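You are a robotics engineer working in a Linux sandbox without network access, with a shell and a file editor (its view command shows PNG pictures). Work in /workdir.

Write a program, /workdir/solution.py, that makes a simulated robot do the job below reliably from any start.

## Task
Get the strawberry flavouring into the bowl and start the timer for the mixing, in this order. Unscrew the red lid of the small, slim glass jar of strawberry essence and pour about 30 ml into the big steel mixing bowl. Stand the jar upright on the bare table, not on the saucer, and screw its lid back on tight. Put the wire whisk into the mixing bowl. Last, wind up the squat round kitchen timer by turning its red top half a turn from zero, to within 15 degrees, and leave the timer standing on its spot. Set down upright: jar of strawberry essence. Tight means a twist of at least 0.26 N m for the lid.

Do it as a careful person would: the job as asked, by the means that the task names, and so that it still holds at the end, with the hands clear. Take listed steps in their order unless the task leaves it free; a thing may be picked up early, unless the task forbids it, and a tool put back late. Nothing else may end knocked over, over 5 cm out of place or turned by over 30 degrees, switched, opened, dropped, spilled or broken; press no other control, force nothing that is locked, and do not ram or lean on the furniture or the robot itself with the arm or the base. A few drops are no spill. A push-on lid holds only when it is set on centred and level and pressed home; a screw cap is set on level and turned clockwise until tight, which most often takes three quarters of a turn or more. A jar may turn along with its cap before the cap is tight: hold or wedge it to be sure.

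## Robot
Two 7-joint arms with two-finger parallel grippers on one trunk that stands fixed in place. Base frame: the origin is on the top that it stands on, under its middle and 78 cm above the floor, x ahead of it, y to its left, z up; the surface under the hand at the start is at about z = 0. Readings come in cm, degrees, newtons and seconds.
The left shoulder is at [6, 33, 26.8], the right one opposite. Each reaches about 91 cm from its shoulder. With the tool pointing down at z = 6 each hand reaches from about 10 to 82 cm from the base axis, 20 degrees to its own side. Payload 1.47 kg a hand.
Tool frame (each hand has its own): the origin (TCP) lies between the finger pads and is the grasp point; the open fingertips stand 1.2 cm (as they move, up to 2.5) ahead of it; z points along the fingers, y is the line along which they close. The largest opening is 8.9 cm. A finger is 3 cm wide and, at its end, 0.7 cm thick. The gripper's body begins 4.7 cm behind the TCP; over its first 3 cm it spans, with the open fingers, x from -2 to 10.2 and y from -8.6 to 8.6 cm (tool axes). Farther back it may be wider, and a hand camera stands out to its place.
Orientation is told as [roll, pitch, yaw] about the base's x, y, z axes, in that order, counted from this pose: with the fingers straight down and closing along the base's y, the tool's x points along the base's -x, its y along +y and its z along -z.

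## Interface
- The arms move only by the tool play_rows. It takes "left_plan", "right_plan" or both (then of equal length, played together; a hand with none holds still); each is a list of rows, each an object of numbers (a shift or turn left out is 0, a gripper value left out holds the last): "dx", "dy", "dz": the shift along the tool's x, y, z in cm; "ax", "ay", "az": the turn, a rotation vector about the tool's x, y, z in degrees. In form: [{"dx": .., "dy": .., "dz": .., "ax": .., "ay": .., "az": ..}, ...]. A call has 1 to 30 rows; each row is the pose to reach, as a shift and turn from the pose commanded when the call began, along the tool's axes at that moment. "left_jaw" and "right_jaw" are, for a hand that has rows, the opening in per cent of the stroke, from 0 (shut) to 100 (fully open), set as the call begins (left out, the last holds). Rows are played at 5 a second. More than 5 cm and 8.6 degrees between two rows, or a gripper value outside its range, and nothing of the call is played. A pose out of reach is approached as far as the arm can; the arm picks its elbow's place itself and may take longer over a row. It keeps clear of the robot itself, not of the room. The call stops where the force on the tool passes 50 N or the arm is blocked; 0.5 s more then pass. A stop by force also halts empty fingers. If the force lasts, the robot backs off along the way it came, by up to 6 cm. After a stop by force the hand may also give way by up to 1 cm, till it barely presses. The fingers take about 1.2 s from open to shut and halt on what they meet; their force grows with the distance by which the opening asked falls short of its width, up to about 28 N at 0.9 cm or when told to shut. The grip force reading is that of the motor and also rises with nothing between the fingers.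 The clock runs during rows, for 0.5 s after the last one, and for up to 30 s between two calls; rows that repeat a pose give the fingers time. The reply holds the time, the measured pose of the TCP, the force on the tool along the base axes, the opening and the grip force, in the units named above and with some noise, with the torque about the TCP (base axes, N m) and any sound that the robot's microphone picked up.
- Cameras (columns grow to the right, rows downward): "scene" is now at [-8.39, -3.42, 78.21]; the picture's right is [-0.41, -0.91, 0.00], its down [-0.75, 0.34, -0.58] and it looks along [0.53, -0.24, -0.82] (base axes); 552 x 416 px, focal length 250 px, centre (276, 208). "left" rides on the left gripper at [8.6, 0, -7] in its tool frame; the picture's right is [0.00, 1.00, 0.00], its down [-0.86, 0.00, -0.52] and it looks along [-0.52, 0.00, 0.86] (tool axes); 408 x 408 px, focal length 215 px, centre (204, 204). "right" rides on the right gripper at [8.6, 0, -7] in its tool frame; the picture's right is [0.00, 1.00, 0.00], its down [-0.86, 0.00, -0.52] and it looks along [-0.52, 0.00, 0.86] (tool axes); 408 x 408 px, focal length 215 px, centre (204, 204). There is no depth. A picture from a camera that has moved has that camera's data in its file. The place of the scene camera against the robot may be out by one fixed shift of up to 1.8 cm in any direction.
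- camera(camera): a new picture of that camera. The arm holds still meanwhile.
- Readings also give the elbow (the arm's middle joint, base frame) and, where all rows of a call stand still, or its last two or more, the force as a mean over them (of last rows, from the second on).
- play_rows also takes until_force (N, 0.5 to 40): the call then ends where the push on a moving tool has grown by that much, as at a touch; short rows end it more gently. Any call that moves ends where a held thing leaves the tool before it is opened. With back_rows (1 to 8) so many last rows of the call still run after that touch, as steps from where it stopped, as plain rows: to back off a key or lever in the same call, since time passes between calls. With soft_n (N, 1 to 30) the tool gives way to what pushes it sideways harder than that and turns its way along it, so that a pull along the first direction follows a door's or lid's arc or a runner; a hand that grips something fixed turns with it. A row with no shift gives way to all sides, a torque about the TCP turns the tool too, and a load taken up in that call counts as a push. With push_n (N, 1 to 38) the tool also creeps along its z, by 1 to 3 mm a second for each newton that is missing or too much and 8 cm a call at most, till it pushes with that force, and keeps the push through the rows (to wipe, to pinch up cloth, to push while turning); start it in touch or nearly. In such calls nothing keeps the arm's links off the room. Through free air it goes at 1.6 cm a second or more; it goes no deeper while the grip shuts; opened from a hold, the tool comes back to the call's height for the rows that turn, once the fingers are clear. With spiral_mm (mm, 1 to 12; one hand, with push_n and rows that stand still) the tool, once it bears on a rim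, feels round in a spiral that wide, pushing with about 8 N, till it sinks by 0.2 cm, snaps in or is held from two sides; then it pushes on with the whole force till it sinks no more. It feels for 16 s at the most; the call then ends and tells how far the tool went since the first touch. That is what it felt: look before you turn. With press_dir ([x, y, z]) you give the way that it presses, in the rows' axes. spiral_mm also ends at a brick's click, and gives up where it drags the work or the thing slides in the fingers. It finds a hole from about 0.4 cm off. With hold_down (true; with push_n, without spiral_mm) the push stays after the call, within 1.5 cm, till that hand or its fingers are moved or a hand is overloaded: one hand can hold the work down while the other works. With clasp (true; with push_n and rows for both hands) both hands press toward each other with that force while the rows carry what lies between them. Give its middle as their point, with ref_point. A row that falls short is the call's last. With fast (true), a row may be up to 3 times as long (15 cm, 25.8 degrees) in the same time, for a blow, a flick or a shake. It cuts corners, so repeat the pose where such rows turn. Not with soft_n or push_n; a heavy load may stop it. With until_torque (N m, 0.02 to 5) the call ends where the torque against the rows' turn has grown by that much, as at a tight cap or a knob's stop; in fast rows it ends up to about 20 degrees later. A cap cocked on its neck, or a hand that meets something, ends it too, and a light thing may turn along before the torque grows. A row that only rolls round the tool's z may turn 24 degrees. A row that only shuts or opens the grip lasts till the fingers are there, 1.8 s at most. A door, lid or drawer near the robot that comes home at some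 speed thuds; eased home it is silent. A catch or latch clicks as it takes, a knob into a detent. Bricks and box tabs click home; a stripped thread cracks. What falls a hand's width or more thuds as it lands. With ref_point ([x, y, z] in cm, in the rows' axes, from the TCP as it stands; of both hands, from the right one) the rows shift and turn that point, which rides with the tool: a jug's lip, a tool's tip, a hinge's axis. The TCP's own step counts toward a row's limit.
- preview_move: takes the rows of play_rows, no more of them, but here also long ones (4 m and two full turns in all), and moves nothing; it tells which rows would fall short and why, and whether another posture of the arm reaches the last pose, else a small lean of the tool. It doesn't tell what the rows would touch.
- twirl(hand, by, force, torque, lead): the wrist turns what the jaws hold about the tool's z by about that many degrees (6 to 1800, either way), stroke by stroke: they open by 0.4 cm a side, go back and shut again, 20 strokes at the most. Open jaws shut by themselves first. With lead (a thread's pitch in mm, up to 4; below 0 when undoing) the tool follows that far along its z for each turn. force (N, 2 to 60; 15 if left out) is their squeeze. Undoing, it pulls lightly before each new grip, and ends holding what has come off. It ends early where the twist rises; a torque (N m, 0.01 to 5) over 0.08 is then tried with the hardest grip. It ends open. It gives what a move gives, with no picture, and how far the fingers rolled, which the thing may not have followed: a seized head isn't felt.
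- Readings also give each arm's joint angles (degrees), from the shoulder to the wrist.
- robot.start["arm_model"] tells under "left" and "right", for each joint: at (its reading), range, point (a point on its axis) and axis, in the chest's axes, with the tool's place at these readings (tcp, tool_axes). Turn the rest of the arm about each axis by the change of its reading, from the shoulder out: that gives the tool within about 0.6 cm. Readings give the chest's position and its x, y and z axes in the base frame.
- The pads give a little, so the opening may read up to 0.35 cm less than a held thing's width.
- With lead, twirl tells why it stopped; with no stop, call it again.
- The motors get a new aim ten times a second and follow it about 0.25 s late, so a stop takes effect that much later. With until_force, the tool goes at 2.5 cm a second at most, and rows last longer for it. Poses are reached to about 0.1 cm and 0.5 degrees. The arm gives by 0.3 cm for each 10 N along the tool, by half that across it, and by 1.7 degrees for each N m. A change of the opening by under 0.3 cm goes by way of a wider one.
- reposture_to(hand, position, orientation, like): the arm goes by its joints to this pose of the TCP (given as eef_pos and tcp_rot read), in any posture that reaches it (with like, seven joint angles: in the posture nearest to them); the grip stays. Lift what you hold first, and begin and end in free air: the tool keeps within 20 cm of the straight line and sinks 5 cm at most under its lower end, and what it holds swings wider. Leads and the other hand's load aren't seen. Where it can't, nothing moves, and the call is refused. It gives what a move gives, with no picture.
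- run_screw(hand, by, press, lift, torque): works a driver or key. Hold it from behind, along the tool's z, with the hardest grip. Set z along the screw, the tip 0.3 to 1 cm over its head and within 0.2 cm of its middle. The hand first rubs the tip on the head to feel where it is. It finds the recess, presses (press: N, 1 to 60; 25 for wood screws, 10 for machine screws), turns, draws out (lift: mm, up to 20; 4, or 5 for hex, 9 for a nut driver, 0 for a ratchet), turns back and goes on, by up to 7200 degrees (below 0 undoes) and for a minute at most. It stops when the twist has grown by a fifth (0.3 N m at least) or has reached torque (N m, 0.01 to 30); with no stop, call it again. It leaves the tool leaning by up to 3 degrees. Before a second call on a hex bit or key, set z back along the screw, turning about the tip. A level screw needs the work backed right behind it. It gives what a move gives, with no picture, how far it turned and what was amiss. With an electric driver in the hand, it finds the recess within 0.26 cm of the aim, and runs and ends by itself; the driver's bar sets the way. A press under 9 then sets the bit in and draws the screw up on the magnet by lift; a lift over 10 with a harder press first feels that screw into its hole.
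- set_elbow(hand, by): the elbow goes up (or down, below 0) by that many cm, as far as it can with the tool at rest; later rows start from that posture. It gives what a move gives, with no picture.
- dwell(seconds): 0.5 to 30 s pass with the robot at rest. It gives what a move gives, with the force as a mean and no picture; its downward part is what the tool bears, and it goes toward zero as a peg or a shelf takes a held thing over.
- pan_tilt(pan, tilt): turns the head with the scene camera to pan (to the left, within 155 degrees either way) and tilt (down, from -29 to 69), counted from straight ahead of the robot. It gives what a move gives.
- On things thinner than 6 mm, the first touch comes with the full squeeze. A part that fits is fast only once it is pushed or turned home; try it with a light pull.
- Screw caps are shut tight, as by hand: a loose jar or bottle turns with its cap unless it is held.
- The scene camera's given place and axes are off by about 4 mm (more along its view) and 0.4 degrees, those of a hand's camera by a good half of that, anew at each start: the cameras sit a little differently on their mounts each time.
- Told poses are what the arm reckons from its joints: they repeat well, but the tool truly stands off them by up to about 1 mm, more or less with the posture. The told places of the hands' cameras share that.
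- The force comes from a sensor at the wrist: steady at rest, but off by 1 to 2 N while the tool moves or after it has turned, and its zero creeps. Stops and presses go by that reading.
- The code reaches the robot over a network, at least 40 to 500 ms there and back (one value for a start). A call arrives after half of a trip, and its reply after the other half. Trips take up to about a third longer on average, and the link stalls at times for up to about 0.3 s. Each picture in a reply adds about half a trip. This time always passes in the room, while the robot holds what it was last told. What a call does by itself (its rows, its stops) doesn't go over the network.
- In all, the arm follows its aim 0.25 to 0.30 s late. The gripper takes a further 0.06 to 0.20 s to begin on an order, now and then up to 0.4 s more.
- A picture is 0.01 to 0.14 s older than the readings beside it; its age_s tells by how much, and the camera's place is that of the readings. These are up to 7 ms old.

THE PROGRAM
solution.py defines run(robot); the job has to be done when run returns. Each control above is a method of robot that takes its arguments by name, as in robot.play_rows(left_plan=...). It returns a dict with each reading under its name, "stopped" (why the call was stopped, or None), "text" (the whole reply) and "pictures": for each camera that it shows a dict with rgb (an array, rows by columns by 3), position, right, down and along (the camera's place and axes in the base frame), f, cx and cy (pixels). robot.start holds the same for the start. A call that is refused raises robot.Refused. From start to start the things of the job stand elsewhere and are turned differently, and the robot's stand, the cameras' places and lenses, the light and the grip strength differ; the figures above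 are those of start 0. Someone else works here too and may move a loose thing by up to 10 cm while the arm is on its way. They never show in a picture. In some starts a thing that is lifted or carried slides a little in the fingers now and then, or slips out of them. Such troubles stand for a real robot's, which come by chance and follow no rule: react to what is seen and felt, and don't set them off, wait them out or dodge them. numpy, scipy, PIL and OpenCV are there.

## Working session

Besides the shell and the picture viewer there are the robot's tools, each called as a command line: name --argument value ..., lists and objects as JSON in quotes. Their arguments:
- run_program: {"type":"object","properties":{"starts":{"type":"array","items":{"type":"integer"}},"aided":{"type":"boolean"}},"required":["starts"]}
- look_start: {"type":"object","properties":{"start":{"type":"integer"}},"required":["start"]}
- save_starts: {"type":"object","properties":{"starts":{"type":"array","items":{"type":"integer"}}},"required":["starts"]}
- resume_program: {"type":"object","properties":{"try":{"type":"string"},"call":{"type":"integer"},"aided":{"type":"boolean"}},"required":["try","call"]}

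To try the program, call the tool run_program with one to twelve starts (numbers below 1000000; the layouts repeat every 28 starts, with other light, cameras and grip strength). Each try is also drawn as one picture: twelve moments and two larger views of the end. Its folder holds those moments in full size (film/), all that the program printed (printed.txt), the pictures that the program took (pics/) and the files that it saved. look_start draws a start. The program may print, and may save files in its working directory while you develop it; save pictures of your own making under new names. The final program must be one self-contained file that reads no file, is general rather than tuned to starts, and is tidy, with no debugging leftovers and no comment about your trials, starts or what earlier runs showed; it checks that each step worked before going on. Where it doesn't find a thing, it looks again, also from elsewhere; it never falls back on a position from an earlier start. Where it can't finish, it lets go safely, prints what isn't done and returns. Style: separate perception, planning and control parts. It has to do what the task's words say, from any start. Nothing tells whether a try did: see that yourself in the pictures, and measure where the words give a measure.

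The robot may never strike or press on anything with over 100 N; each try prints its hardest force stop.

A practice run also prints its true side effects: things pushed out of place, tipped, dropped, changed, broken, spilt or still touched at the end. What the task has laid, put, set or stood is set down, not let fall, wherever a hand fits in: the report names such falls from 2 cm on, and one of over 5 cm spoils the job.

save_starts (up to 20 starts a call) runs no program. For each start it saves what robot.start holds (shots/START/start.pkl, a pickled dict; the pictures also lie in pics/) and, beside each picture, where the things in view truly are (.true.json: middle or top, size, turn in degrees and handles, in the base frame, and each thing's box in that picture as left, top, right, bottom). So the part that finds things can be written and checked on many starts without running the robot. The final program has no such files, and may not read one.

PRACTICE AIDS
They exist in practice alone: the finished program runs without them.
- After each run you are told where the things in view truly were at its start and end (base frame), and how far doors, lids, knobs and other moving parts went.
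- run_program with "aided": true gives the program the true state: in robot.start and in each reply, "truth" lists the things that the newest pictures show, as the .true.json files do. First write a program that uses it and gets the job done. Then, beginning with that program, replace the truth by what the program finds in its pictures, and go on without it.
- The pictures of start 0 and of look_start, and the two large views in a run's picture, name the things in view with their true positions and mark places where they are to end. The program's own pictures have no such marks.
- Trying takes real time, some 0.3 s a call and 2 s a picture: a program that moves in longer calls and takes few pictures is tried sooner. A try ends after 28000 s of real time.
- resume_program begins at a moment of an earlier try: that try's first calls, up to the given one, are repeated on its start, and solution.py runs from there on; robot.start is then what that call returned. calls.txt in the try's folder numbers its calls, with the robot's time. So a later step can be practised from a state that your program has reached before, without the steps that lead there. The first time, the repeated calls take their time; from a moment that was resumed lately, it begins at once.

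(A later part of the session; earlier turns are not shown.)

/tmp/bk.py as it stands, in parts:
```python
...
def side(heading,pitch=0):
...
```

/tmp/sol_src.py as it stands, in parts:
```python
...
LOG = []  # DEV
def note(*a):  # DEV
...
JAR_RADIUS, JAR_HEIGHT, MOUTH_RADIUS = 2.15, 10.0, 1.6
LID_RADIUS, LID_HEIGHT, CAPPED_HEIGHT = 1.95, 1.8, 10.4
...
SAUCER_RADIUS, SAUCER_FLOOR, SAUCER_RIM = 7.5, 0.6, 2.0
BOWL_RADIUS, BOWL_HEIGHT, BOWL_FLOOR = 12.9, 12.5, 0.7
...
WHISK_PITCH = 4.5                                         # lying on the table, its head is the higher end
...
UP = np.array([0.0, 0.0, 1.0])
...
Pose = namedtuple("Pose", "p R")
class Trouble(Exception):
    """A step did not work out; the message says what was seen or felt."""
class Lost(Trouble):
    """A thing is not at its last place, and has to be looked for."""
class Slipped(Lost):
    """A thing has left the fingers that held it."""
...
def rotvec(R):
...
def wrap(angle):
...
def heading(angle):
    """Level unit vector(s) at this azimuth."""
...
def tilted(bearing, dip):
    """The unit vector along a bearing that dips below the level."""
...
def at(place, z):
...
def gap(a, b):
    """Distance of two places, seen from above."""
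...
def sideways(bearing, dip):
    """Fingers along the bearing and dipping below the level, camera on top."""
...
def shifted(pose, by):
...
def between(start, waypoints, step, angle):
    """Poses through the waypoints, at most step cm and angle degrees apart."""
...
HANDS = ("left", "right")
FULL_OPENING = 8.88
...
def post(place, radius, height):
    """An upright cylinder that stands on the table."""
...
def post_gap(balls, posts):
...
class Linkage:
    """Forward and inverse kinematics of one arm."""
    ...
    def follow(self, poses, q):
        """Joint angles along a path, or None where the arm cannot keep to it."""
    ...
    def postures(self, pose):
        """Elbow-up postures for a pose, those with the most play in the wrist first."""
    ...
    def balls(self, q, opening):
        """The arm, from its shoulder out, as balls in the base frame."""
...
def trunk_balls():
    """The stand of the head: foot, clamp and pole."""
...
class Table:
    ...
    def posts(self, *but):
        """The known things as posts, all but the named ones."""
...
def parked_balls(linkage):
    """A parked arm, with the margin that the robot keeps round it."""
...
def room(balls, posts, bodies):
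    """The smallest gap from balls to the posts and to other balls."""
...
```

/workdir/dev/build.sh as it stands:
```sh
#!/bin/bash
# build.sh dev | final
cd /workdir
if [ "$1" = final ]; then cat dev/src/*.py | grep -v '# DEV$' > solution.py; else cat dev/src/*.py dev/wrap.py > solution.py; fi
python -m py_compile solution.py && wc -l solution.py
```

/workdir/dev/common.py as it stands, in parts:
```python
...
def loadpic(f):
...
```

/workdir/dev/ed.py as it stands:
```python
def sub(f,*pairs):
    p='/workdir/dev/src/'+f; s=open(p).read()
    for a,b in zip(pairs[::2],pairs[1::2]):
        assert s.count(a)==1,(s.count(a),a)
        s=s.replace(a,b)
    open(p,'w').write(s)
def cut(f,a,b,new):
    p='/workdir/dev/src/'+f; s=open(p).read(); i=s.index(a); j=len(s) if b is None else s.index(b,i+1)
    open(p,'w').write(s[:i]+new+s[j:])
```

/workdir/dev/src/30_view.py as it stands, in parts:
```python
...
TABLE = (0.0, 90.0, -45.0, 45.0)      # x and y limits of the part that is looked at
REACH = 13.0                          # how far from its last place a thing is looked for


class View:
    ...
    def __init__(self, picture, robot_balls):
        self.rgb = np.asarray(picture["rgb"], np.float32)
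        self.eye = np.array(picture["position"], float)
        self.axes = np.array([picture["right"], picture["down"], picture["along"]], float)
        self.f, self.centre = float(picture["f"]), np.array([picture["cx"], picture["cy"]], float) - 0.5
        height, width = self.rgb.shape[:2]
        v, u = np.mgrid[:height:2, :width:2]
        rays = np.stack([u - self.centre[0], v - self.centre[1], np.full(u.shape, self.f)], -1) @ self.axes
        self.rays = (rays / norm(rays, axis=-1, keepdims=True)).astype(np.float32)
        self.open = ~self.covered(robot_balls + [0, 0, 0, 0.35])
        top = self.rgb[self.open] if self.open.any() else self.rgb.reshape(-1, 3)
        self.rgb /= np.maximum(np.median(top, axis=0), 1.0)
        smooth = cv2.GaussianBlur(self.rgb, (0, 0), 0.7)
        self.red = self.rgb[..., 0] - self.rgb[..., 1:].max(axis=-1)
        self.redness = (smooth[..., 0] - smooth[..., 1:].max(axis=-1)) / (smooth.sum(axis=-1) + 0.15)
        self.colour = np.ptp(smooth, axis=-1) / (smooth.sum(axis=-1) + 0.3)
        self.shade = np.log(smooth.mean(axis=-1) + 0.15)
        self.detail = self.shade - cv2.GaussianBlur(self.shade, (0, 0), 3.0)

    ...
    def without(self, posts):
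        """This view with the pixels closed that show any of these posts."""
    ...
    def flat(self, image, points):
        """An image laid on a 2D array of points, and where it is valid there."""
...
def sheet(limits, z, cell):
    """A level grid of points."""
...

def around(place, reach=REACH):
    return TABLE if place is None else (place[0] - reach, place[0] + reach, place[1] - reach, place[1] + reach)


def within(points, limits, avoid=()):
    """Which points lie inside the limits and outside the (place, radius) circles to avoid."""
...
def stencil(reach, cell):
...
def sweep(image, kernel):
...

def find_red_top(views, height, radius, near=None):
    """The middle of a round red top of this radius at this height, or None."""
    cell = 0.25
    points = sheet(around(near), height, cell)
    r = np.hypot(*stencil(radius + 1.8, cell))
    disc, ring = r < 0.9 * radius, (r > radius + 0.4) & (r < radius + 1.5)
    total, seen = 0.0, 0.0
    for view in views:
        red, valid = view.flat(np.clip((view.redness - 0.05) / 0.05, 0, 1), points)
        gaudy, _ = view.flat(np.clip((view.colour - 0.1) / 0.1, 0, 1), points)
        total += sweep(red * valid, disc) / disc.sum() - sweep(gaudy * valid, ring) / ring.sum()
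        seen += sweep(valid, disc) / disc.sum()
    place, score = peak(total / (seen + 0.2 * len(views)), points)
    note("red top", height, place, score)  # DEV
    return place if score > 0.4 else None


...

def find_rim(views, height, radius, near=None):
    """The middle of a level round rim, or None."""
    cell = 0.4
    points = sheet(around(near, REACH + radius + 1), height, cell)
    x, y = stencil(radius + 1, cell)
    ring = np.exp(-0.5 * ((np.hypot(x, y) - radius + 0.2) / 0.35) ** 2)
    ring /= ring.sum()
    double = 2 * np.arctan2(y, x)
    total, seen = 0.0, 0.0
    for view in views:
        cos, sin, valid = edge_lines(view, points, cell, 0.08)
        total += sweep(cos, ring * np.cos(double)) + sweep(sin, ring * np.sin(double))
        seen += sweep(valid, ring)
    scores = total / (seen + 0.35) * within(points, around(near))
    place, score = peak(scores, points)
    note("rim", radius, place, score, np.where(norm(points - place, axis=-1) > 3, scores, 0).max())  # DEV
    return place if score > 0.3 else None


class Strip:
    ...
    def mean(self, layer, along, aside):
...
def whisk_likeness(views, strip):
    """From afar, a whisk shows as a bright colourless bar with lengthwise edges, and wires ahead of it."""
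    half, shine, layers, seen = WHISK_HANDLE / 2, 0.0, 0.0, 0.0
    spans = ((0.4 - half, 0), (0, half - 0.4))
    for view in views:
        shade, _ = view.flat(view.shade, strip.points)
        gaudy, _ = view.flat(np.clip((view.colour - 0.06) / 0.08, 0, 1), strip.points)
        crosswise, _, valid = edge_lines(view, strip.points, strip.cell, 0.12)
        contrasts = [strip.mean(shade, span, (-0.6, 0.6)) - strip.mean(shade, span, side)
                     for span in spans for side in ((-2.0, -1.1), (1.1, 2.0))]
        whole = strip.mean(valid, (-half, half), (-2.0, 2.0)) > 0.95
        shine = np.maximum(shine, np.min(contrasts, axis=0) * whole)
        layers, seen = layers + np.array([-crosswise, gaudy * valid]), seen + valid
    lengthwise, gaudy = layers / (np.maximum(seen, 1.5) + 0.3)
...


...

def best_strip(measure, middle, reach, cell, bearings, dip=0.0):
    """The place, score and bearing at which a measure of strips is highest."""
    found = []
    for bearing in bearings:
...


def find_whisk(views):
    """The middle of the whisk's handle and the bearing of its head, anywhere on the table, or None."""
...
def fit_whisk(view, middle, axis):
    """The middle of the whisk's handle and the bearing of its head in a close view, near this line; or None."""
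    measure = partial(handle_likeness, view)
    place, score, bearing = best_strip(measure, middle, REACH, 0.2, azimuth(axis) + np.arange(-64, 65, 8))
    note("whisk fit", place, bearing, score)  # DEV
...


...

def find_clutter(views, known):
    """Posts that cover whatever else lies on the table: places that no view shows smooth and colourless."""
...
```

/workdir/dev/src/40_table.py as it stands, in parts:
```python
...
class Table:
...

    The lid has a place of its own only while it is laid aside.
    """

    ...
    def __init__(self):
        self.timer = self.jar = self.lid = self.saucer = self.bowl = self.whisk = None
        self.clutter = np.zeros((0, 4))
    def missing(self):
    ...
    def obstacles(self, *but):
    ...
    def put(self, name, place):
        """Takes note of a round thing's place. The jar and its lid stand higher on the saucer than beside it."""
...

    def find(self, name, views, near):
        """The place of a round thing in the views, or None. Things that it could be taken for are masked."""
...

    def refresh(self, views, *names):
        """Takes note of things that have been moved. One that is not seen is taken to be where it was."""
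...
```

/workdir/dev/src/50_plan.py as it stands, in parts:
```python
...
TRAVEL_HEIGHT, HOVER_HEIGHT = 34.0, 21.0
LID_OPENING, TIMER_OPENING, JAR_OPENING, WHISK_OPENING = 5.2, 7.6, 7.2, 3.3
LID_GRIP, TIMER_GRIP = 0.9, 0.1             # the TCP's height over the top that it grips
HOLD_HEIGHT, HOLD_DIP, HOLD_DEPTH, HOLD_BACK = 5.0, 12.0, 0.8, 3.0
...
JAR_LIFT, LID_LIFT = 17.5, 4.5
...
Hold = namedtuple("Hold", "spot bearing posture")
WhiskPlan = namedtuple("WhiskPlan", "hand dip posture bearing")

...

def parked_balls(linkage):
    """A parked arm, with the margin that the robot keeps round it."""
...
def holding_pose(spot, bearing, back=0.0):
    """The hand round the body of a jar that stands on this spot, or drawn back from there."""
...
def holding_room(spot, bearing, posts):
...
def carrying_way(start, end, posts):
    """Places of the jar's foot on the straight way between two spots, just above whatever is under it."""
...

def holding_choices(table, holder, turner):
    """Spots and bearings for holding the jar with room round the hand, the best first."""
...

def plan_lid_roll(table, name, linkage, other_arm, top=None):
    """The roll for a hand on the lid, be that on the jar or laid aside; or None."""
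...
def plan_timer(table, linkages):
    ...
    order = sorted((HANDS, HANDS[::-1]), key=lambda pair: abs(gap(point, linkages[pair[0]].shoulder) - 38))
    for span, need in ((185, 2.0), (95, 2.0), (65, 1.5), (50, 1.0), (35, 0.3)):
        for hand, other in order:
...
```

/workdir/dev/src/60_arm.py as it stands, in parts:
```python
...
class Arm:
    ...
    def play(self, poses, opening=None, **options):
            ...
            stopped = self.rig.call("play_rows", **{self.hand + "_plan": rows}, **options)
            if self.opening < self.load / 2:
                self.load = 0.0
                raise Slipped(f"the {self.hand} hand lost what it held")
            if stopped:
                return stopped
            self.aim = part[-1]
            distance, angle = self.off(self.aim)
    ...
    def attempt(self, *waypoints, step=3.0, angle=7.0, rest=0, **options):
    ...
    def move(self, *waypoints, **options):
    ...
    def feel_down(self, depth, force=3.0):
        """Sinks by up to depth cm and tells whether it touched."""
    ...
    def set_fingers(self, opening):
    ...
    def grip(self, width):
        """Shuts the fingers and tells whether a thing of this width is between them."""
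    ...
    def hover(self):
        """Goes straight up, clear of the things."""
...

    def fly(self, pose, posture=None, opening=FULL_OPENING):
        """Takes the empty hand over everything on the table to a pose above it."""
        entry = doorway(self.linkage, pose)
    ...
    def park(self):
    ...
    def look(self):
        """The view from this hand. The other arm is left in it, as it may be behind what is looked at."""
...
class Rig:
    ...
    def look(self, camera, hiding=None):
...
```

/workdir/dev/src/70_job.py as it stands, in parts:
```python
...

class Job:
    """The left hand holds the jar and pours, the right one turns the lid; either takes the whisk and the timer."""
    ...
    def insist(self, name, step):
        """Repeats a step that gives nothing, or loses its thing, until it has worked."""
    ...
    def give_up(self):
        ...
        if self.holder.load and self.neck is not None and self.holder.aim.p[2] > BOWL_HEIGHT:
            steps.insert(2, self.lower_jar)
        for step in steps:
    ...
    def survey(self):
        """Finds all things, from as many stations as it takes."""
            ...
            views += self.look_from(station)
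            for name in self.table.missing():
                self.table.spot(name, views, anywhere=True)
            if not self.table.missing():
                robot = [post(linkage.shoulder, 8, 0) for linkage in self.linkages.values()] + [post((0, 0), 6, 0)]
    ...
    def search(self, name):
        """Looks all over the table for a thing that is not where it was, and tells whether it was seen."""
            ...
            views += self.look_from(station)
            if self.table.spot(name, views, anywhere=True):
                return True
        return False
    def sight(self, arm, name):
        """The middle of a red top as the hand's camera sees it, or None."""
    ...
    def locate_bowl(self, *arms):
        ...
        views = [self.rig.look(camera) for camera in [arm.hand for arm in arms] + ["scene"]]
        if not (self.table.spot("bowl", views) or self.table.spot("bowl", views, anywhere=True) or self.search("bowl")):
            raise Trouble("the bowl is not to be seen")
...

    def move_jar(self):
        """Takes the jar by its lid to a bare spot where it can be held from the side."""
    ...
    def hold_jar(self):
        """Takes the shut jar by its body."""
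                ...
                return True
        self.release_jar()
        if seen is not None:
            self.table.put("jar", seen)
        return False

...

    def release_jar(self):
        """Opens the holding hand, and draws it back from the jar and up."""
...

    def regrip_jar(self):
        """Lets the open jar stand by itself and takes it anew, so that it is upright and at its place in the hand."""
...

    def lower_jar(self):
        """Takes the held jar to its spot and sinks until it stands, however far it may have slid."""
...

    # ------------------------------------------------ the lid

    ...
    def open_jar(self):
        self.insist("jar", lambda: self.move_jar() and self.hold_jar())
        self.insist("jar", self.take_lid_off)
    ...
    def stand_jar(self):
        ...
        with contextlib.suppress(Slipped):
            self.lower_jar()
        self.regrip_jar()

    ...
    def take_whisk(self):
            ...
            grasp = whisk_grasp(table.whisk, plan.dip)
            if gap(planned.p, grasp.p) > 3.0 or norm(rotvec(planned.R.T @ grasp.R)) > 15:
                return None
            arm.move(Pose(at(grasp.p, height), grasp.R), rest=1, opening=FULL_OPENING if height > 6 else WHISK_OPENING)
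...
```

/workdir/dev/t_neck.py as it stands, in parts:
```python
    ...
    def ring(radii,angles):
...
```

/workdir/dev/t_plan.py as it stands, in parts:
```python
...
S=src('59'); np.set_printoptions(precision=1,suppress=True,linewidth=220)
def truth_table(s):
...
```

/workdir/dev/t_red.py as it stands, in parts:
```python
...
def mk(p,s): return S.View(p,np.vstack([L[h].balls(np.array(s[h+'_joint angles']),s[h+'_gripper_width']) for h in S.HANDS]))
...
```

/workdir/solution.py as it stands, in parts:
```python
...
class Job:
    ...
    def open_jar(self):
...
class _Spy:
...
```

View /tmp/m.png

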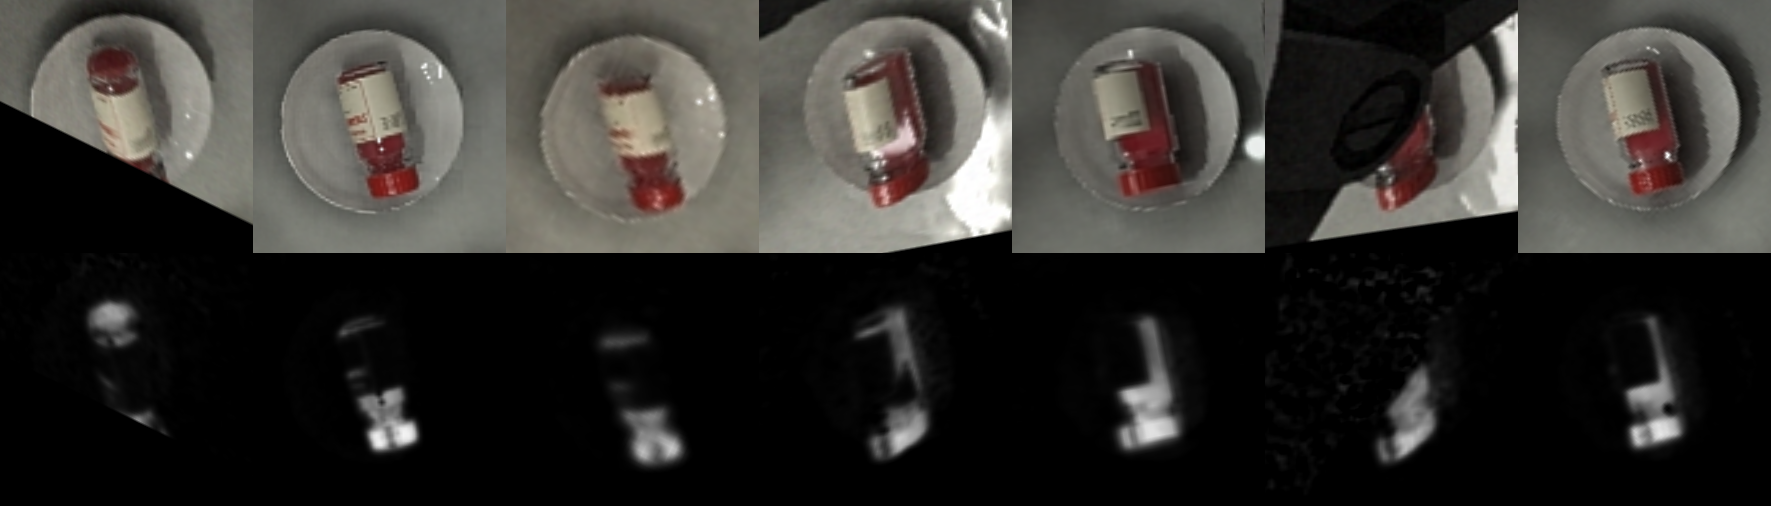

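```bash
cd /workdir/dev && export OMP_NUM_THREADS=1 && cat > t_pick.py <<'EOF'
from t_plan import *
def grasp(mid,b,lean):
    R=S.sideways(b,90+lean); return S.Pose(mid-0.2*S.heading(b)-S.HOLD_DEPTH*R[:,2],R)
def ok(tb,L,hand,other,mid,b):
    best=None
    for lean in (12,4):
        g=grasp(mid,b,lean); top=S.Pose(S.at(g.p,15),g.R); lk=L[hand]
        for q in lk.postures(g):
            tr=lk.follow(S.between(g,[top],6,10),q)
            if tr:
                fr=min(S.room(lk.balls(x,6.0),tb.posts('jar','saucer'),np.vstack([S.parked_balls(L[other]),S.trunk_balls()])) for x in [q]+tr)
                if fr>0.3: return '+' if lean==12 else 'o'
                best='c'
    return best or '.'
for s in map(int,sys.argv[1:]):
    st,tb,_=truth_table(s); L={h:S.Linkage(st,h) for h in S.HANDS}; mid=S.at(tb.jar,3.0)
    print(s,mid[:2],*[''.join(ok(tb,L,h,o,mid,b) for b in range(0,360,20)) for h,o in (S.HANDS,S.HANDS[::-1])],flush=True)
EOF
(python t_pick.py 0 1 2 4 7 9 11 > /tmp/a.txt &  python t_pick.py 13 15 16 19 20 24 25 > /tmp/b.txt; wait; cat /tmp/a.txt /tmp/b.txt)
```

```text
0 [ 30.  -24.1] o++++++++++++++ooo +++++++++o.o++++++
1 [ 30.5 -18. ] ++++++++++++++++++ ++++++++++o.++++++
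2 [ 32.7 -23. ] oo+++++++++++occcc +++++++++o.o++++++
4 [ 35.  -26.6] cccc++++++++cccccc +++++++++o.+++++++
7 [ 30. -27.] coo++++++++++++ooc ++++++++oooo++++++
9 [ 27.6 -23. ] ++++++++++++++++++ ++++++++oooooo++++
11 [ 25.6 -23. ] ++++++++++++++++++ +++++++........+++
13 [ 38.5 -23. ] ccc+++++++cccccccc +++++++++o.o++++++
15 [ 30.  -27.6] coo++++++++++++occ ++++++++oooo++++++
16 [ 30.  -26.6] oo+++++++++++++ooo ++++++++oooo++++++
19 [ 26.8 -23. ] ++++++++++++++++++ ++++++++o....o++++
20 [ 35.  -14.8] ++++++.+++++++++++ ++++++++++o.++++++
24 [ 26.1 -23. ] ++++++++++++++++++ +++++++o......++++
25 [ 28.2 -18. ] ++++++++++++++++++ ++++++++++o.++++++
```

```bash
cd /workdir/dev && cp -r src src_023 && python - <<'EOF'
from ed import *
sub('30_view.py',
'''REACH = 13.0                          # how far from its last place a thing is looked for
''','''NEAR, FAR = 13.0, 35.0                # how far from its last place a thing is looked for, at first and at most
''',
'''        self.redness = (smooth[..., 0] - smooth[..., 1:].max(axis=-1)) / (smooth.sum(axis=-1) + 0.15)
''','''        red, green, blue = np.moveaxis(smooth / (smooth.sum(axis=-1, keepdims=True) + 0.15), -1, 0)
        self.redness = red - np.maximum(2 * green - blue, blue)
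        self.warmth = red - blue
''',
'''def around(place, reach=REACH):
    return''','''def around(place, reach):
    """The limits of a square round a place, or those of the table where there is no place."""
    return''',
'''def find_red_top(views, height, radius, near=None):''','''def find_red_top(views, height, radius, limits):''',
'sheet(around(near), height, cell)','sheet(limits, height, cell)',
'def find_rim(views, height, radius, near=None):','def find_rim(views, height, radius, limits):',
'sheet(around(near, REACH + radius + 1), height, cell)','sheet(limits + np.array([-1, 1, -1, 1]) * (radius + 1), height, cell)',
'within(points, around(near))','within(points, limits)',
'best_strip(measure, middle, REACH, 0.2','best_strip(measure, middle, NEAR, 0.2',
'def best_strip(measure','''def jar_likeness(views, strip):
    """The shut jar on its side shows as a bar of red and cream, with the lid's red across the end ahead."""
    half, width, layers, seen = CAPPED_HEIGHT / 2, (-1.8, 1.8), 0.0, 0.0
    for view in views:
        warm, valid = view.flat(np.clip((view.warmth - 0.02) / 0.04, 0, 1), strip.points)
        red, _ = view.flat(np.clip((view.redness - 0.05) / 0.2, 0, 1), strip.points)
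        layers, seen = layers + np.array([warm, red]) * valid, seen + valid
    warm, red = layers / np.maximum(seen, 1)
    body = np.minimum(*[strip.mean(warm, span, width) for span in ((-half, 0), (0, half))])
    flanks = sum(strip.mean(warm, (-half, half), side) for side in ((-3.3, -2.3), (2.3, 3.3)))
    ends = sum(strip.mean(warm, span, width) for span in ((-half - 2, -half - 0.5), (half + 0.5, half + 2)))
    lid = strip.mean(red, (half - LID_HEIGHT, half), width) - strip.mean(red, (1 - half, 0), width) / 2
    return np.sqrt(np.clip([body - (flanks + ends) / 3, lid], 0, 1).prod(axis=0))


def best_strip(measure''',
'def find_clutter(','''def find_lying_jar(views, near, reach):
    """The middle of the shut jar, if it lies on its side, and the bearing of its lid; or None."""
    measure = partial(jar_likeness, views)
    place, score, bearing = best_strip(measure, near, reach, 0.3, range(0, 360, 12))
    note("lying", place, bearing, score)  # DEV
    if score < 0.5:
        return None
    place, _, bearing = best_strip(measure, place, 1.0, 0.1, bearing + np.arange(-12, 13, 2))
    return place, wrap(bearing)


def find_clutter(''')
cut('40_table.py','    def find(self','    def refresh(','''    def find(self, name, views, near, reach=NEAR):
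        """The place of a round thing in the views, or None. Things that it could be taken for are masked."""
        (radius, height), limits = self.SIZES[name], around(near, reach)
        if name in ("bowl", "saucer"):
            return find_rim([view.without(self.posts(name)) for view in views], height, radius, limits)
        views = [view.without(self.posts(name, "saucer", "bowl", "whisk")) for view in views]
        if name == "timer":
            return find_red_top(views, height - 0.6, radius - 0.1, limits)
        return find_red_top(views, height if near is None else near[2], LID_RADIUS, limits)

    def spot(self, name, views, reach=NEAR):
        """Looks for a thing in the views, within reach of its last place if it has one; tells whether it was seen."""
        if name == "whisk":
            views = [view.without(self.posts(name, "saucer")) for view in views]
            found = find_whisk(views) if reach > NEAR else fit_whisk(views[0], *self.whisk)
            if found is not None:
                self.whisk = found[0], tilted(found[1], -WHISK_PITCH)
        else:
            if name == "saucer":
                found = None if self.jar is None else self.find(name, views, self.jar)
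            else:
                found = self.find(name, views, getattr(self, name), reach)
            if found is not None:
                self.put(name, found)
        return found is not None

    def spot_toppled(self, views, reach=NEAR):
        """Tells whether the views show the shut jar on its side. It lies higher across the saucer than beside it."""
        near = at(self.jar, JAR_RADIUS) if self.toppled is None else self.toppled[0]
        self.toppled = find_lying_jar([view.without(self.posts("jar", "saucer", "bowl", "whisk")) for view in views],
                                      near, reach)
        if self.toppled is not None:
            middle, bearing = self.toppled
            self.toppled = at(middle, JAR_RADIUS + 0.85 * (gap(middle, self.saucer) < SAUCER_RADIUS)), bearing
        return self.toppled is not None

''')
sub('40_table.py','''    The lid has a place of its own only while it is laid aside.
''','''    The lid has a place of its own only while it is laid aside. A toppled jar is told by its middle and bearing.
''','self.bowl = self.whisk = None','self.bowl = self.whisk = self.toppled = None')

cut('50_plan.py','def holding_choices(','def plan_lid_roll(','''def holding_choices(table, holder, turner, bearings):
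    """Spots and bearings for holding the jar with room round the hand, the best first."""
    posts, spots = table.obstacles("jar"), sheet((14, 56, -34, 16), 0.0, 1.5).reshape(-1, 3)
    spots = spots[within(spots, TABLE, [(table.timer, 11), (table.saucer, 11.5), (table.bowl, BOWL_RADIUS + 6),
                                        (table.whisk[0], 12), (turner.shoulder, 24)])]
    known, choices = table.posts("jar"), []
    for spot in spots:
        if post_gap(np.array([[*spot, JAR_RADIUS]]), posts) < 2.5:
            continue
        nearby = posts[norm(posts[:, :2] - spot[:2], axis=1) < 40 + posts[:, 2]]
        cost = (0.04 * gap(spot, table.jar) + 0.25 * carrying_way(table.jar, spot, known)[:, 2].max()
                + 0.15 * max(0, 31 - gap(spot, turner.shoulder)) + 0.3 * max(0, 14 - gap(spot, table.timer)))
        for bearing in bearings:
            if 28 < gap(spot - 25 * heading(bearing), holder.shoulder) < 57:
                free = holding_room(spot, bearing, nearby)
                if free > 0.8:
                    choices.append((cost - min(free, 3.5), spot, bearing))
    return [choice[1:] for choice in sorted(choices, key=lambda choice: choice[0])]


def descent(linkage, entry, waypoints, opening, posts, bodies):
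    """The posture at the entry and the arm's balls at the end of a way that it has room for, or None."""
    for posture in linkage.postures(entry)[:1]:
        track = linkage.follow(between(entry, waypoints, 6, 10), posture)
        balls = linkage.balls(track[-1], opening) if track else None
        if track and room(balls, posts, bodies) > 0.8:
            return posture, balls
    return None


def holds(table, holder, turner, bearings):
    """The ways for an arm to hold the jar from the side on a bare spot, each with the balls of that arm."""
    posts = table.obstacles("jar")
    for spot, bearing in holding_choices(table, holder, turner, bearings)[:150]:
        back = holding_pose(spot, bearing, HOLD_BACK)
        way = descent(holder, shifted(back, HOVER_HEIGHT * UP), [back, holding_pose(spot, bearing)],
                      2 * JAR_RADIUS, posts, trunk_balls())
        if way:
            yield Hold(spot, bearing, way[0]), way[1]


def plan_hold(table, holder, turner):
    """A bare spot on which one hand can hold the jar from the side while the other works its lid from above."""
    best, span = None, 0
    for rank, (hold, balls) in enumerate(holds(table, holder, turner, range(-180, -89, 10))):
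        roll = plan_lid_roll(table, "jar", turner, balls, at(hold.spot, CAPPED_HEIGHT))
        if roll and roll.first - roll.last > span:
            best, span = hold, roll.first - roll.last
        if span >= (50 if rank < 20 else 30):
            break
    if best: note("hold", best.spot, best.bearing, rank, span, float(holding_room(*best[:2], table.obstacles("jar"))))  # DEV
    return best


def lying_grasp(toppled, lean):
    """The hand from above on the body of the lying jar, placed on it as a hand that holds it upright."""
    middle, bearing = toppled
    R = sideways(bearing, 90 + lean)
    return Pose(middle + (HOLD_HEIGHT - CAPPED_HEIGHT / 2) * heading(bearing) - HOLD_DEPTH * R[:, 2], R)


def plan_raise(table, linkages):
    """Which hand picks up the toppled jar, with what lean, and where it stands it; or None."""
    for lean in (HOLD_DIP, HOLD_DIP - 8):
        grasp = lying_grasp(table.toppled, lean)
        for hand, other in (HANDS, HANDS[::-1]):
            bodies = np.vstack([parked_balls(linkages[other]), trunk_balls()])
            way = descent(linkages[hand], Pose(at(grasp.p, HOVER_HEIGHT), grasp.R), [grasp], LYING_OPENING,
                          table.posts("jar", "saucer"), bodies)
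            stand = way and next(holds(table, linkages[hand], linkages[other], range(-180, 180, 20)), None)
            if stand:
                return RaisePlan(hand, lean, way[0], stand[0])
    return None


''')
sub('50_plan.py','LID_OPENING, TIMER_OPENING, JAR_OPENING, WHISK_OPENING = 5.2, 7.6, 7.2, 3.3','LID_OPENING, TIMER_OPENING, JAR_OPENING, LYING_OPENING, WHISK_OPENING = 5.2, 7.6, 7.2, 6.4, 3.3',
'WhiskPlan = namedtuple','RaisePlan = namedtuple("RaisePlan", "hand lean posture stand")\nWhiskPlan = namedtuple',
'(50, 1.0), (35, 0.3)):','(50, 1.0), (35, 0.3), (25, 0.3), (25, -1.2)):')

sub('60_arm.py','''            if stopped:
                return stopped
            self.aim = part[-1]''','''            if stopped and "left the tool" in stopped:
                self.load = 0.0
                raise Slipped(f"the {self.hand} hand lost what it held")
            if stopped:
                return stopped
            self.aim = part[-1]''') if False else None
cut('60_arm.py','            if self.opening < self.load / 2:','            if stopped:\n                return stopped','''            if self.opening < self.load / 2 or self.load and "left the tool" in (stopped or ""):
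                self.set_fingers(self.load + 1.2)
                raise Slipped(f"the {self.hand} hand lost what it held")
''')
sub('60_arm.py','''    def fly(self, pose, posture=None, opening=FULL_OPENING):
        """Takes the empty hand over everything on the table to a pose above it."""''','''    def fly(self, pose, posture=None, opening=FULL_OPENING):
        """Takes the hand over everything on the table to a pose above it. With no opening, the grip stays."""''')

sub('70_job.py',
'''            for name in self.table.missing():
                self.table.spot(name, views, anywhere=True)
''','''            if self.table.saucer is None:
                self.table.jar = None
            for name in self.table.missing():
                self.table.spot(name, views, FAR)
''',
'''            if self.table.spot(name, views, anywhere=True):
                return True''','''            if name == "jar" and self.table.spot_toppled(views, FAR) or self.table.spot(name, views, FAR):
                return True''',
'self.table.spot("bowl", views, anywhere=True)','self.table.spot("bowl", views, FAR)',
'''    def move_jar(self):''','''    def raise_jar(self):
        """Stands the shut jar up if it has toppled, and tells whether it stands."""
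        table = self.table
        if table.toppled is None:
            return True
        plan = plan_raise(table, self.linkages)
        if plan is None:
            raise Trouble("no room to pick up the toppled jar")
        note("raise", plan.hand, plan.lean, plan.stand[:2])  # DEV
        arm, planned = self.arms[plan.hand], lying_grasp(table.toppled, plan.lean)
        arm.other.park()
        arm.fly(Pose(at(planned.p, HOVER_HEIGHT), planned.R), plan.posture)
        if not table.spot_toppled([arm.look()]):
            raise Lost("the jar does not lie where it did")
        grasp = lying_grasp(table.toppled, plan.lean)
        if strayed(planned, grasp):
            return False
        arm.move(shifted(grasp, 6 * UP), rest=3, opening=LYING_OPENING)
        arm.attempt(grasp, step=0.4, rest=1, until_force=5)
        note("lying grasp", arm.pose.p - grasp.p)  # DEV
        if arm.pose.p[2] > grasp.p[2] + 1.0 or not arm.grip(2 * JAR_RADIUS):
            arm.set_fingers(LYING_OPENING)
            arm.hover()
            return False
        arm.move(shifted(arm.aim, 6 * UP), step=1.0)
        arm.fly(shifted(holding_pose(*plan.stand[:2]), HOVER_HEIGHT * UP), plan.stand.posture, None)
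        table.put("jar", plan.stand.spot)
        table.toppled = None
        lower_jar(arm, plan.stand)
        release_jar(arm, plan.stand)
        return self.jar_stands(arm)

    def jar_stands(self, arm):
        seen = self.sight(arm, "jar")
        if seen is None:
            raise Lost("the jar is not seen standing")
        self.table.put("jar", seen)
        return True

    def move_jar(self):''',
'''        self.release_jar()
        if seen is not None:''','''        release_jar(arm, self.hold)
        if seen is not None:''',
'steps.insert(2, self.lower_jar)','steps.insert(2, partial(lower_jar, self.holder, self.hold))',
'''            self.lower_jar()
        self.regrip_jar()''','''            lower_jar(self.holder, self.hold)
        self.regrip_jar()''',
'lambda: self.move_jar() and self.hold_jar())','lambda: self.raise_jar() and self.move_jar() and self.hold_jar())',
'''        self.release_jar()
        if self.sight(self.holder, "jar") is None and not self.search("jar"):
            raise Trouble("the shut jar is not seen standing")
''','''        release_jar(self.holder, self.hold)
        if self.sight(self.holder, "jar") is None:
            if not self.search("jar"):
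                raise Trouble("the shut jar is not to be seen")
            self.insist("jar", self.raise_jar)
''',
'''            if gap(planned.p, grasp.p) > 3.0 or norm(rotvec(planned.R.T @ grasp.R)) > 15:
''','''            if strayed(planned, grasp):
''',
'''class Job:''','''def lower_jar(arm, hold):
    """Takes the held jar to its spot and sinks until it stands, however far it may have slid."""
    pose = holding_pose(hold.spot, hold.bearing)
    arm.move(shifted(pose, JAR_LIFT * UP), shifted(pose, 6 * UP), step=2, angle=4, rest=2)
    if not arm.feel_down(8.0):
        raise Trouble("the jar did not meet the table")
    note("stood", arm.pose.p - pose.p)  # DEV


def release_jar(arm, hold):
    """Opens the holding hand, and draws it back from the jar and up."""
    back = holding_pose(hold.spot, hold.bearing, HOLD_BACK)
    arm.set_fingers(JAR_OPENING)
    arm.move(Pose(at(back.p, arm.aim.p[2]), back.R), step=1.0)
    arm.move(shifted(back, HOVER_HEIGHT * UP))


class Job:''')
cut('70_job.py','    def release_jar(self):','    def regrip_jar(self):','')
cut('70_job.py','    def lower_jar(self):','    # ------------------------------------------------ the lid','')
sub('50_plan.py','def parked_balls(','''def strayed(planned, pose):
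    """Whether a pose is too far from the one that a plan was made for."""
    return gap(planned.p, pose.p) > 3.0 or norm(rotvec(planned.R.T @ pose.R)) > 15


def parked_balls(''')
EOF
grep -n "REACH\|anywhere=" src/*.py; cat > t_ly2.py <<'EOF'
from t_red import *
from functools import partial
# red-top scores on the surveys, and lying-jar scores on upright jars
rows=[]
for d in sorted(glob.glob('/workdir/runs/01[6-8]_*'))[int(sys.argv[1])::2]:
    V,T=survey(d); row=[]
    for key,h,r,mask in (('jar of strawberry essence',11,1.95,[S.post(T['dial'],3.1,5.9)]),('dial',5.3,3.0,[])):
        sc,pts=score([v.without(mask) for v in V],h,r,.05,.05,1); near=np.linalg.norm(pts[...,:2]-T[key][:2],axis=-1)<3
        row+=[sc[near].max(),sc[~near].max()]
    W=[v.without([S.post(T['dial'],3.1,5.9)]) for v in V]
    p,s,b=S.best_strip(partial(S.jar_likeness,W),S.at(T['jar of strawberry essence'],2.15),35,0.3,range(0,360,12))
    print(d[-11:],np.array(row),'lying %.2f'%s,(p-T['jar of strawberry essence'])[:2].round(),flush=True)
EOF
export OMP_NUM_THREADS=1; (python t_ly2.py 0 > /tmp/a.txt & python t_ly2.py 1 > /tmp/b.txt; wait; cat /tmp/a.txt /tmp/b.txt | cut -c5-)
```

```text
start75 [0.68 0.45 0.89 0.6 ] lying 0.53 [ 10. -22.]
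start77 [0.65 0.39 0.91 0.53] lying 0.52 [ 13. -25.]
start81 [0.74 0.32 0.92 0.55] lying 0.47 [  8. -22.]
start83 [0.75 0.38 0.93 0.57] lying 0.54 [ 13. -18.]
start85 [0.77 0.31 0.91 0.52] lying 0.51 [ 18. -23.]
start87 [0.53 0.24 0.87 0.42] lying 0.43 [  9. -22.]
start89 [0.79 0.42 0.95 0.61] lying 0.57 [ 13. -16.]
start91 [0.68 0.41 0.87 0.55] lying 0.55 [  7. -18.]
start58 [0.77 0.44 0.93 0.53] lying 0.47 [  5. -22.]
start81 [0.73 0.32 0.93 0.54] lying 0.47 [  9. -22.]
start88 [0.68 0.61 0.82 0.58] lying 0.43 [  6. -18.]
start94 [0.75 0.23 0.91 0.45] lying 0.49 [ 13. -18.]
start96 [0.71 0.37 0.92 0.63] lying 0.56 [  7. -17.]
start98 [0.73 0.35 0.91 0.62] lying 0.55 [  7. -19.]
start76 [0.69 0.4  0.85 0.52] lying 0.53 [ 12. -26.]
start80 [0.72 0.41 0.92 0.65] lying 0.44 [ 10. -22.]
start82 [0.62 0.38 0.89 0.49] lying 0.45 [ 13. -17.]
start84 [0.73 0.28 0.91 0.63] lying 0.50 [ 12. -16.]
start86 [0.56 0.4  0.85 0.52] lying 0.45 [  4. -22.]
start88 [0.68 0.59 0.82 0.58] lying 0.44 [  6. -18.]
start90 [0.64 0.44 0.92 0.55] lying 0.54 [ 13. -19.]
start92 [0.67 0.3  0.85 0.53] lying 0.46 [  4. -22.]
start73 [0.67 0.4  0.89 0.57] lying 0.54 [ 16. -20.]
start87 [0.53 0.23 0.86 0.43] lying 0.43 [  9. -23.]
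start93 [0.77 0.34 0.94 0.59] lying 0.53 [  6. -22.]
start95 [0.77 0.44 0.9  0.57] lying 0.43 [ 12. -22.]
start97 [0.66 0.55 0.89 0.55] lying 0.48 [  4. -22.]
start99 [0.64 0.34 0.85 0.64] lying 0.40 [  7. -17.]
```

```bash
cd /workdir/dev && python - <<'EOF'
from ed import *
sub('30_view.py','        self.warmth = red - blue\n','        self.warmth = (red - blue) * (red > green - 0.02)\n',
'''        layers, seen = layers + np.array([warm, red]) * valid, seen + valid
    warm, red = layers / np.maximum(seen, 1)
''','''        gaudy, _ = view.flat(np.clip((view.colour - 0.06) / 0.08, 0, 1), strip.points)
        layers, seen = layers + np.array([warm, red, np.maximum(warm, gaudy)]) * valid, seen + valid
    warm, red, tinted = layers / np.maximum(seen, 1)
''','sum(strip.mean(warm, (-half, half), side)','sum(strip.mean(tinted, (-half, half), side)','ends = sum(strip.mean(warm, span','ends = sum(strip.mean(tinted, span')
EOF
cat > t_ly2.py <<'EOF'
from t_red import *
from functools import partial
def score(views,height,radius):
    cell=.25; points=S.sheet(S.TABLE,height,cell); r=np.hypot(*S.stencil(radius+1.8,cell)); disc,ring=r<.9*radius,(r>radius+.4)&(r<radius+1.5); total=seen=0
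    for view in views:
        red,valid=view.flat(np.clip((view.redness-.05)/.05,0,1),points); gaudy,_=view.flat(np.clip((view.colour-.1)/.1,0,1),points)
        total+=S.sweep(red*valid,disc)/disc.sum()-S.sweep(gaudy*valid,ring)/ring.sum(); seen+=S.sweep(valid,disc)/disc.sum()
    return total/(seen+.2*len(views)),points
for d in sorted(glob.glob('/workdir/runs/01[6-8]_*'))[int(sys.argv[1])::2]:
    V,T=survey(d); row=[]
    for key,h,r,mask in (('jar of strawberry essence',11,1.95,[S.post(T['dial'],3.1,5.9)]),('dial',5.3,3.0,[])):
        sc,pts=score([v.without(mask) for v in V],h,r); near=np.linalg.norm(pts[...,:2]-T[key][:2],axis=-1)<3
        row+=[sc[near].max(),sc[~near].max()]
    W=[v.without([S.post(T['dial'],3.1,5.9)]) for v in V]
    p,s,b=S.best_strip(partial(S.jar_likeness,W),S.at(T['jar of strawberry essence'],2.15),35,0.3,range(0,360,12))
    print(d[-2:],np.array(row),'ly %.2f'%s,(p-T['jar of strawberry essence'])[:2].round(),flush=True)
EOF
export OMP_NUM_THREADS=1; (python t_ly2.py 0 > /tmp/a.txt & python t_ly2.py 1 > /tmp/b.txt; wait; paste /tmp/a.txt /tmp/b.txt); python - <<'EOF'
import sys; sys.path.insert(0,'/workdir/dev')
from t_red import *
from t_neck import views
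from functools import partial
m=views('/workdir/runs/023_start109')
for tags in (('35','36','37','42','43'),('36',),('43',),('49',)):
    V=[mk(loadpic(m[t][0]),m[t][1]['state']).without([S.post((11.2,-6),3.1,5.9)]) for t in tags]
    S.LOG.clear(); print(tags,S.find_lying_jar(V,np.array([28,-18,2.15]),35),S.LOG)
    print(S.find_red_top(V,11,1.95,S.TABLE),S.LOG[-1])
EOF
```

```text
75 [0.55 0.27 0.72 0.5 ] ly 0.27 [-0. -1.]	76 [0.6  0.32 0.73 0.45] ly 0.26 [ 0. -0.]
77 [0.56 0.31 0.76 0.45] ly 0.26 [1. 1.]	80 [0.59 0.26 0.8  0.54] ly 0.28 [0. 0.]
81 [0.62 0.25 0.76 0.48] ly 0.23 [ 1. -0.]	82 [0.5  0.3  0.77 0.39] ly 0.23 [ 1. -1.]
83 [0.6  0.3  0.76 0.45] ly 0.24 [ 1. -0.]	84 [0.59 0.23 0.74 0.53] ly 0.28 [ 1. -0.]
85 [0.65 0.25 0.74 0.44] ly 0.22 [1. 0.]	86 [0.45 0.25 0.72 0.44] ly 0.29 [1. 0.]
87 [0.45 0.18 0.7  0.34] ly 0.18 [1. 0.]	88 [0.55 0.36 0.67 0.43] ly 0.34 [ 1. -1.]
89 [0.63 0.33 0.82 0.48] ly 0.30 [ 1. -0.]	90 [0.52 0.35 0.78 0.47] ly 0.27 [1. 0.]
91 [0.54 0.25 0.73 0.44] ly 0.34 [ 1. -1.]	92 [0.54 0.24 0.7  0.44] ly 0.21 [ 0. -1.]
58 [0.62 0.27 0.8  0.44] ly 0.27 [ 1. -0.]	73 [0.54 0.25 0.72 0.48] ly 0.21 [-0. -1.]
81 [0.61 0.26 0.77 0.47] ly 0.23 [ 1. -0.]	87 [0.45 0.18 0.69 0.34] ly 0.18 [1. 0.]
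88 [0.54 0.37 0.67 0.43] ly 0.34 [ 1. -1.]	93 [0.63 0.24 0.75 0.5 ] ly 0.27 [1. 0.]
94 [0.6  0.19 0.79 0.38] ly 0.23 [1. 0.]	95 [0.63 0.27 0.73 0.48] ly 0.23 [ 1. -0.]
96 [0.57 0.24 0.77 0.51] ly 0.39 [ 1. -1.]	97 [0.51 0.35 0.73 0.39] ly 0.22 [ 1. -0.]
98 [0.58 0.23 0.79 0.51] ly 0.34 [ 1. -0.]	99 [0.52 0.23 0.69 0.51] ly 0.39 [ 1. -0.]
('35', '36', '37', '42', '43') None ['lying [ 28.66 -19.05   2.15] 288 0.49']
None red top 11 [ 26.  -21.5  11. ] 0.37
('36',) (array([ 28.44, -19.02,   2.15]), np.float64(-74.0)) ['lying [ 28.37 -19.14   2.15] 288 0.67']
[ 26.   -21.75  11.  ] red top 11 [ 26.   -21.75  11.  ] 0.74
('43',) (array([ 28.79, -18.69,   2.15]), np.float64(-88.0)) ['lying [ 28.8  -18.99   2.15] 264 0.61']
[ 35.25 -20.75  11.  ] red top 11 [ 35.25 -20.75  11.  ] 0.73
('49',) (array([ 28.79, -18.73,   2.15]), np.float64(-88.0)) ['lying [ 28.69 -18.83   2.15] 276 0.59']
[ 32.75 -21.    11.  ] red top 11 [ 32.75 -21.    11.  ] 0.70
```

```bash
cd /workdir/dev && cat > t_ly3.py <<'EOF'
from t_red import *
from t_neck import views as vw
from functools import partial
def like(views,strip,pw=2,lo=0.02,w=0.04):
    half,width,layers,seen=5.2,(-1.6,1.6),0.,0.
    for view in views:
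        warm,valid=view.flat(np.clip((view.warmth-lo)/w,0,1),strip.points)
        red,_=view.flat(np.clip((view.redness-0.05)/0.1,0,1),strip.points)
        gaudy,_=view.flat(np.clip((view.colour-0.06)/0.08,0,1),strip.points)
        layers,seen=layers+np.array([warm,red,np.maximum(warm,gaudy)])*valid,seen+valid
    warm,red,tinted=(layers/np.maximum(seen,1))**pw
    body=np.minimum(*[strip.mean(warm,span,width) for span in ((-half,0),(0,half))])
    flanks=sum(strip.mean(tinted,(-half,half),side) for side in ((-3.3,-2.3),(2.3,3.3)))
    ends=sum(strip.mean(tinted,span,width) for span in ((-half-2,-half-.5),(half+.5,half+2)))
    lid=strip.mean(red,(half-1.8,half),width)-strip.mean(red,(1-half,0),width)/2
    return np.sqrt(np.clip([body-(flanks+ends)/3,lid],0,1).prod(axis=0))
P=[(1,.02,.04),(2,.02,.04),(2,.015,.025),(3,.015,.025)]
def row(W,near): return np.array([S.best_strip(partial(like,W,pw=p[0],lo=p[1],w=p[2]),S.at(near,2.6),4,0.3,range(0,360,12))[1] for p in P])
m=vw('/workdir/runs/023_start109')
for tags in (('35','36','37','42','43'),('35','36','37','42','43','48','49'),('36',),('43',)):
    print('lying',row([mk(loadpic(m[t][0]),m[t][1]['state']).without([S.post((11.2,-6),3.1,5.9)]) for t in tags],(28,-18)))
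R=[]
for d in sorted(glob.glob('/workdir/runs/01[7-8]_*')):
    V,T=survey(d); R.append(row([v.without([S.post(T['dial'],3.1,5.9)]) for v in V],T['jar of strawberry essence']))
print(np.sort(R,axis=0)[-4:])
EOF
OMP_NUM_THREADS=1 python t_ly3.py
```

```text
lying [0.52 0.48 0.66 0.62]
lying [0.53 0.48 0.65 0.62]
lying [0.71 0.61 0.8  0.77]
lying [0.64 0.65 0.67 0.69]
[[0.36 0.28 0.31 0.25]
 [0.37 0.3  0.34 0.25]
 [0.39 0.3  0.35 0.27]
 [0.39 0.3  0.36 0.29]]
```

```bash
cd /workdir/dev && python - <<'EOF'
from ed import *
cut('30_view.py','def jar_likeness(','    body = np.minimum(*[strip.mean(warm','''def jar_likeness(views, strip):
    """The shut jar on its side shows in all views as a bar of red and cream, with the lid across the end ahead."""
    half, width, layers, seen = CAPPED_HEIGHT / 2, (-1.6, 1.6), 0.0, 0.0
    for view in views:
        warm, valid = view.flat(np.clip((view.warmth - 0.015) / 0.025, 0, 1), strip.points)
        red, _ = view.flat(np.clip((view.redness - 0.05) / 0.1, 0, 1), strip.points)
        gaudy, _ = view.flat(np.clip((view.colour - 0.06) / 0.08, 0, 1), strip.points)
        layers, seen = layers + np.array([warm, red, np.maximum(warm, gaudy)]) * valid, seen + valid
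    warm, red, tinted = (layers / np.maximum(seen, 1)) ** 3
''')
cut('30_view.py','def find_lying_jar(','def find_clutter(','''def find_lying_jar(views, near, reach, bearings):
    """The middle of the shut jar, if it lies on its side, and the bearing of its lid; or None."""
    measure = partial(jar_likeness, views)
    place, score, bearing = best_strip(measure, near, reach, 0.3, bearings)
    note("lying", place, bearing, score)  # DEV
    if score < 0.42:
        return None
    place, _, bearing = best_strip(measure, place, 1.0, 0.1, bearing + np.arange(-12, 13, 2))
    note("lying fit", place, bearing)  # DEV
    return place, wrap(bearing)


''')
cut('40_table.py','    def spot_toppled(','    def refresh(','''    def spot_toppled(self, views, reach=NEAR):
        """Tells whether the views show the shut jar on its side. It lies higher across the saucer than beside it."""
        views = [view.without(self.posts("jar", "saucer", "bowl", "whisk")) for view in views]
        if reach > NEAR:
            found = find_lying_jar(views, at(self.jar, JAR_RADIUS + 0.4), reach, range(0, 360, 12))
        else:
            found = find_lying_jar(views, self.toppled[0], reach, self.toppled[1] + np.arange(-48, 49, 12))
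        self.toppled = found and (at(found[0], JAR_RADIUS + 0.85 * (gap(found[0], self.saucer) < SAUCER_RADIUS)),
                                  found[1])
        return found is not None

''')
EOF
cat > /workdir/dev/only_raise.py <<'EOF'

def run(robot):
    job = Job(_Spy(robot)); t = job.table
    t.put("saucer", (28.2, -18)); t.put("jar", (28.2, -18)); t.put("timer", (11.2, -6)); t.put("bowl", (56.2, -11.4))
    t.whisk = at((45.2, 17), 1.4), tilted(0, -4.5)
    t.clutter = np.array([post((39.4, 32.4), 11.5, 6), post((35, -37), 6, 6), post((24, 22), 4, 6)])
    job.turner.set_fingers(5.0)
    note("search", job.search("jar"))
    job.open_jar()
EOF
cd /workdir && dev/build.sh dev && cat dev/only_raise.py >> solution.py
```

```text
1824 solution.py
```

resume_program --try "023_start109" --call 28 --aided true

```text
start 109: the program ran to its end; ended at 302 s after 134 calls; force stops 0; side effects: essence jar is still touched; picture: runs/024_start109/film.png
truly, at the start (base frame, cm): jar of strawberry essence middle [28.2, -18.0, 5.6], turned -90.0 degrees; steel mixing bowl middle [56.2, -11.4, 6.3], turned 176.0 degrees; work table top [27.0, 25.0, 0.0], turned -90.0 degrees; whisk middle [53.2, 17.2, 2.7], turned 0.0 degrees; dial middle [11.2, -6.0, 4.8], turned to 0.0 degrees (shut 0.0, open 355.0); lid middle [68.7, 23.0, 26.8], turned -90.0 degrees; lid middle [28.2, -18.0, 10.1], turned -90.0 degrees; sieve middle [34.8, 30.6, 2.7], turned -146.0 degrees; sunflower oil bottle middle [68.7, 23.0, 13.7], turned -90.0 degrees; glass plate middle [39.4, 32.4, 1.1], turned -90.0 degrees; rose middle [34.8, -36.2, 4.0], turned -90.0 degrees; leafy cutting middle [34.9, -39.3, 4.3], turned -90.0 degrees
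truly, at the end (base frame, cm): jar of strawberry essence middle [24.6, -1.0, 5.0], turned -173.0 degrees; steel mixing bowl middle [56.2, -11.4, 6.3], turned 176.0 degrees; work table top [27.0, 25.0, 0.0], turned -90.0 degrees; whisk middle [53.2, 17.2, 2.7], turned 0.0 degrees; dial middle [11.2, -6.0, 4.8], turned to 0.0 degrees (shut 0.0, open 355.0); kitchen timer middle [11.2, -6.0, 1.7], turned 27.0 degrees; lid middle [28.3, -17.9, 1.5], turned 91.0 degrees; saucer middle [28.2, -18.0, 1.0], turned -90.0 degrees; rose middle [34.8, -36.2, 4.0], turned -90.0 degrees; leafy cutting middle [34.9, -39.3, 4.3], turned -90.0 degrees; small glass middle [35.0, -37.0, 2.3], turned -90.0 degrees; sieve middle [34.8, 30.6, 2.7], turned -146.0 degrees; glass plate middle [39.4, 32.4, 1.1], turned -90.0 degrees; dish of oil middle [65.2, 10.0, 2.3], turned -90.0 degrees
truly, parts that move: dial turns from 0 (shut) to 355 (open) degrees: 0 at the start, 0 to 0 on the way, 0 at the end
```

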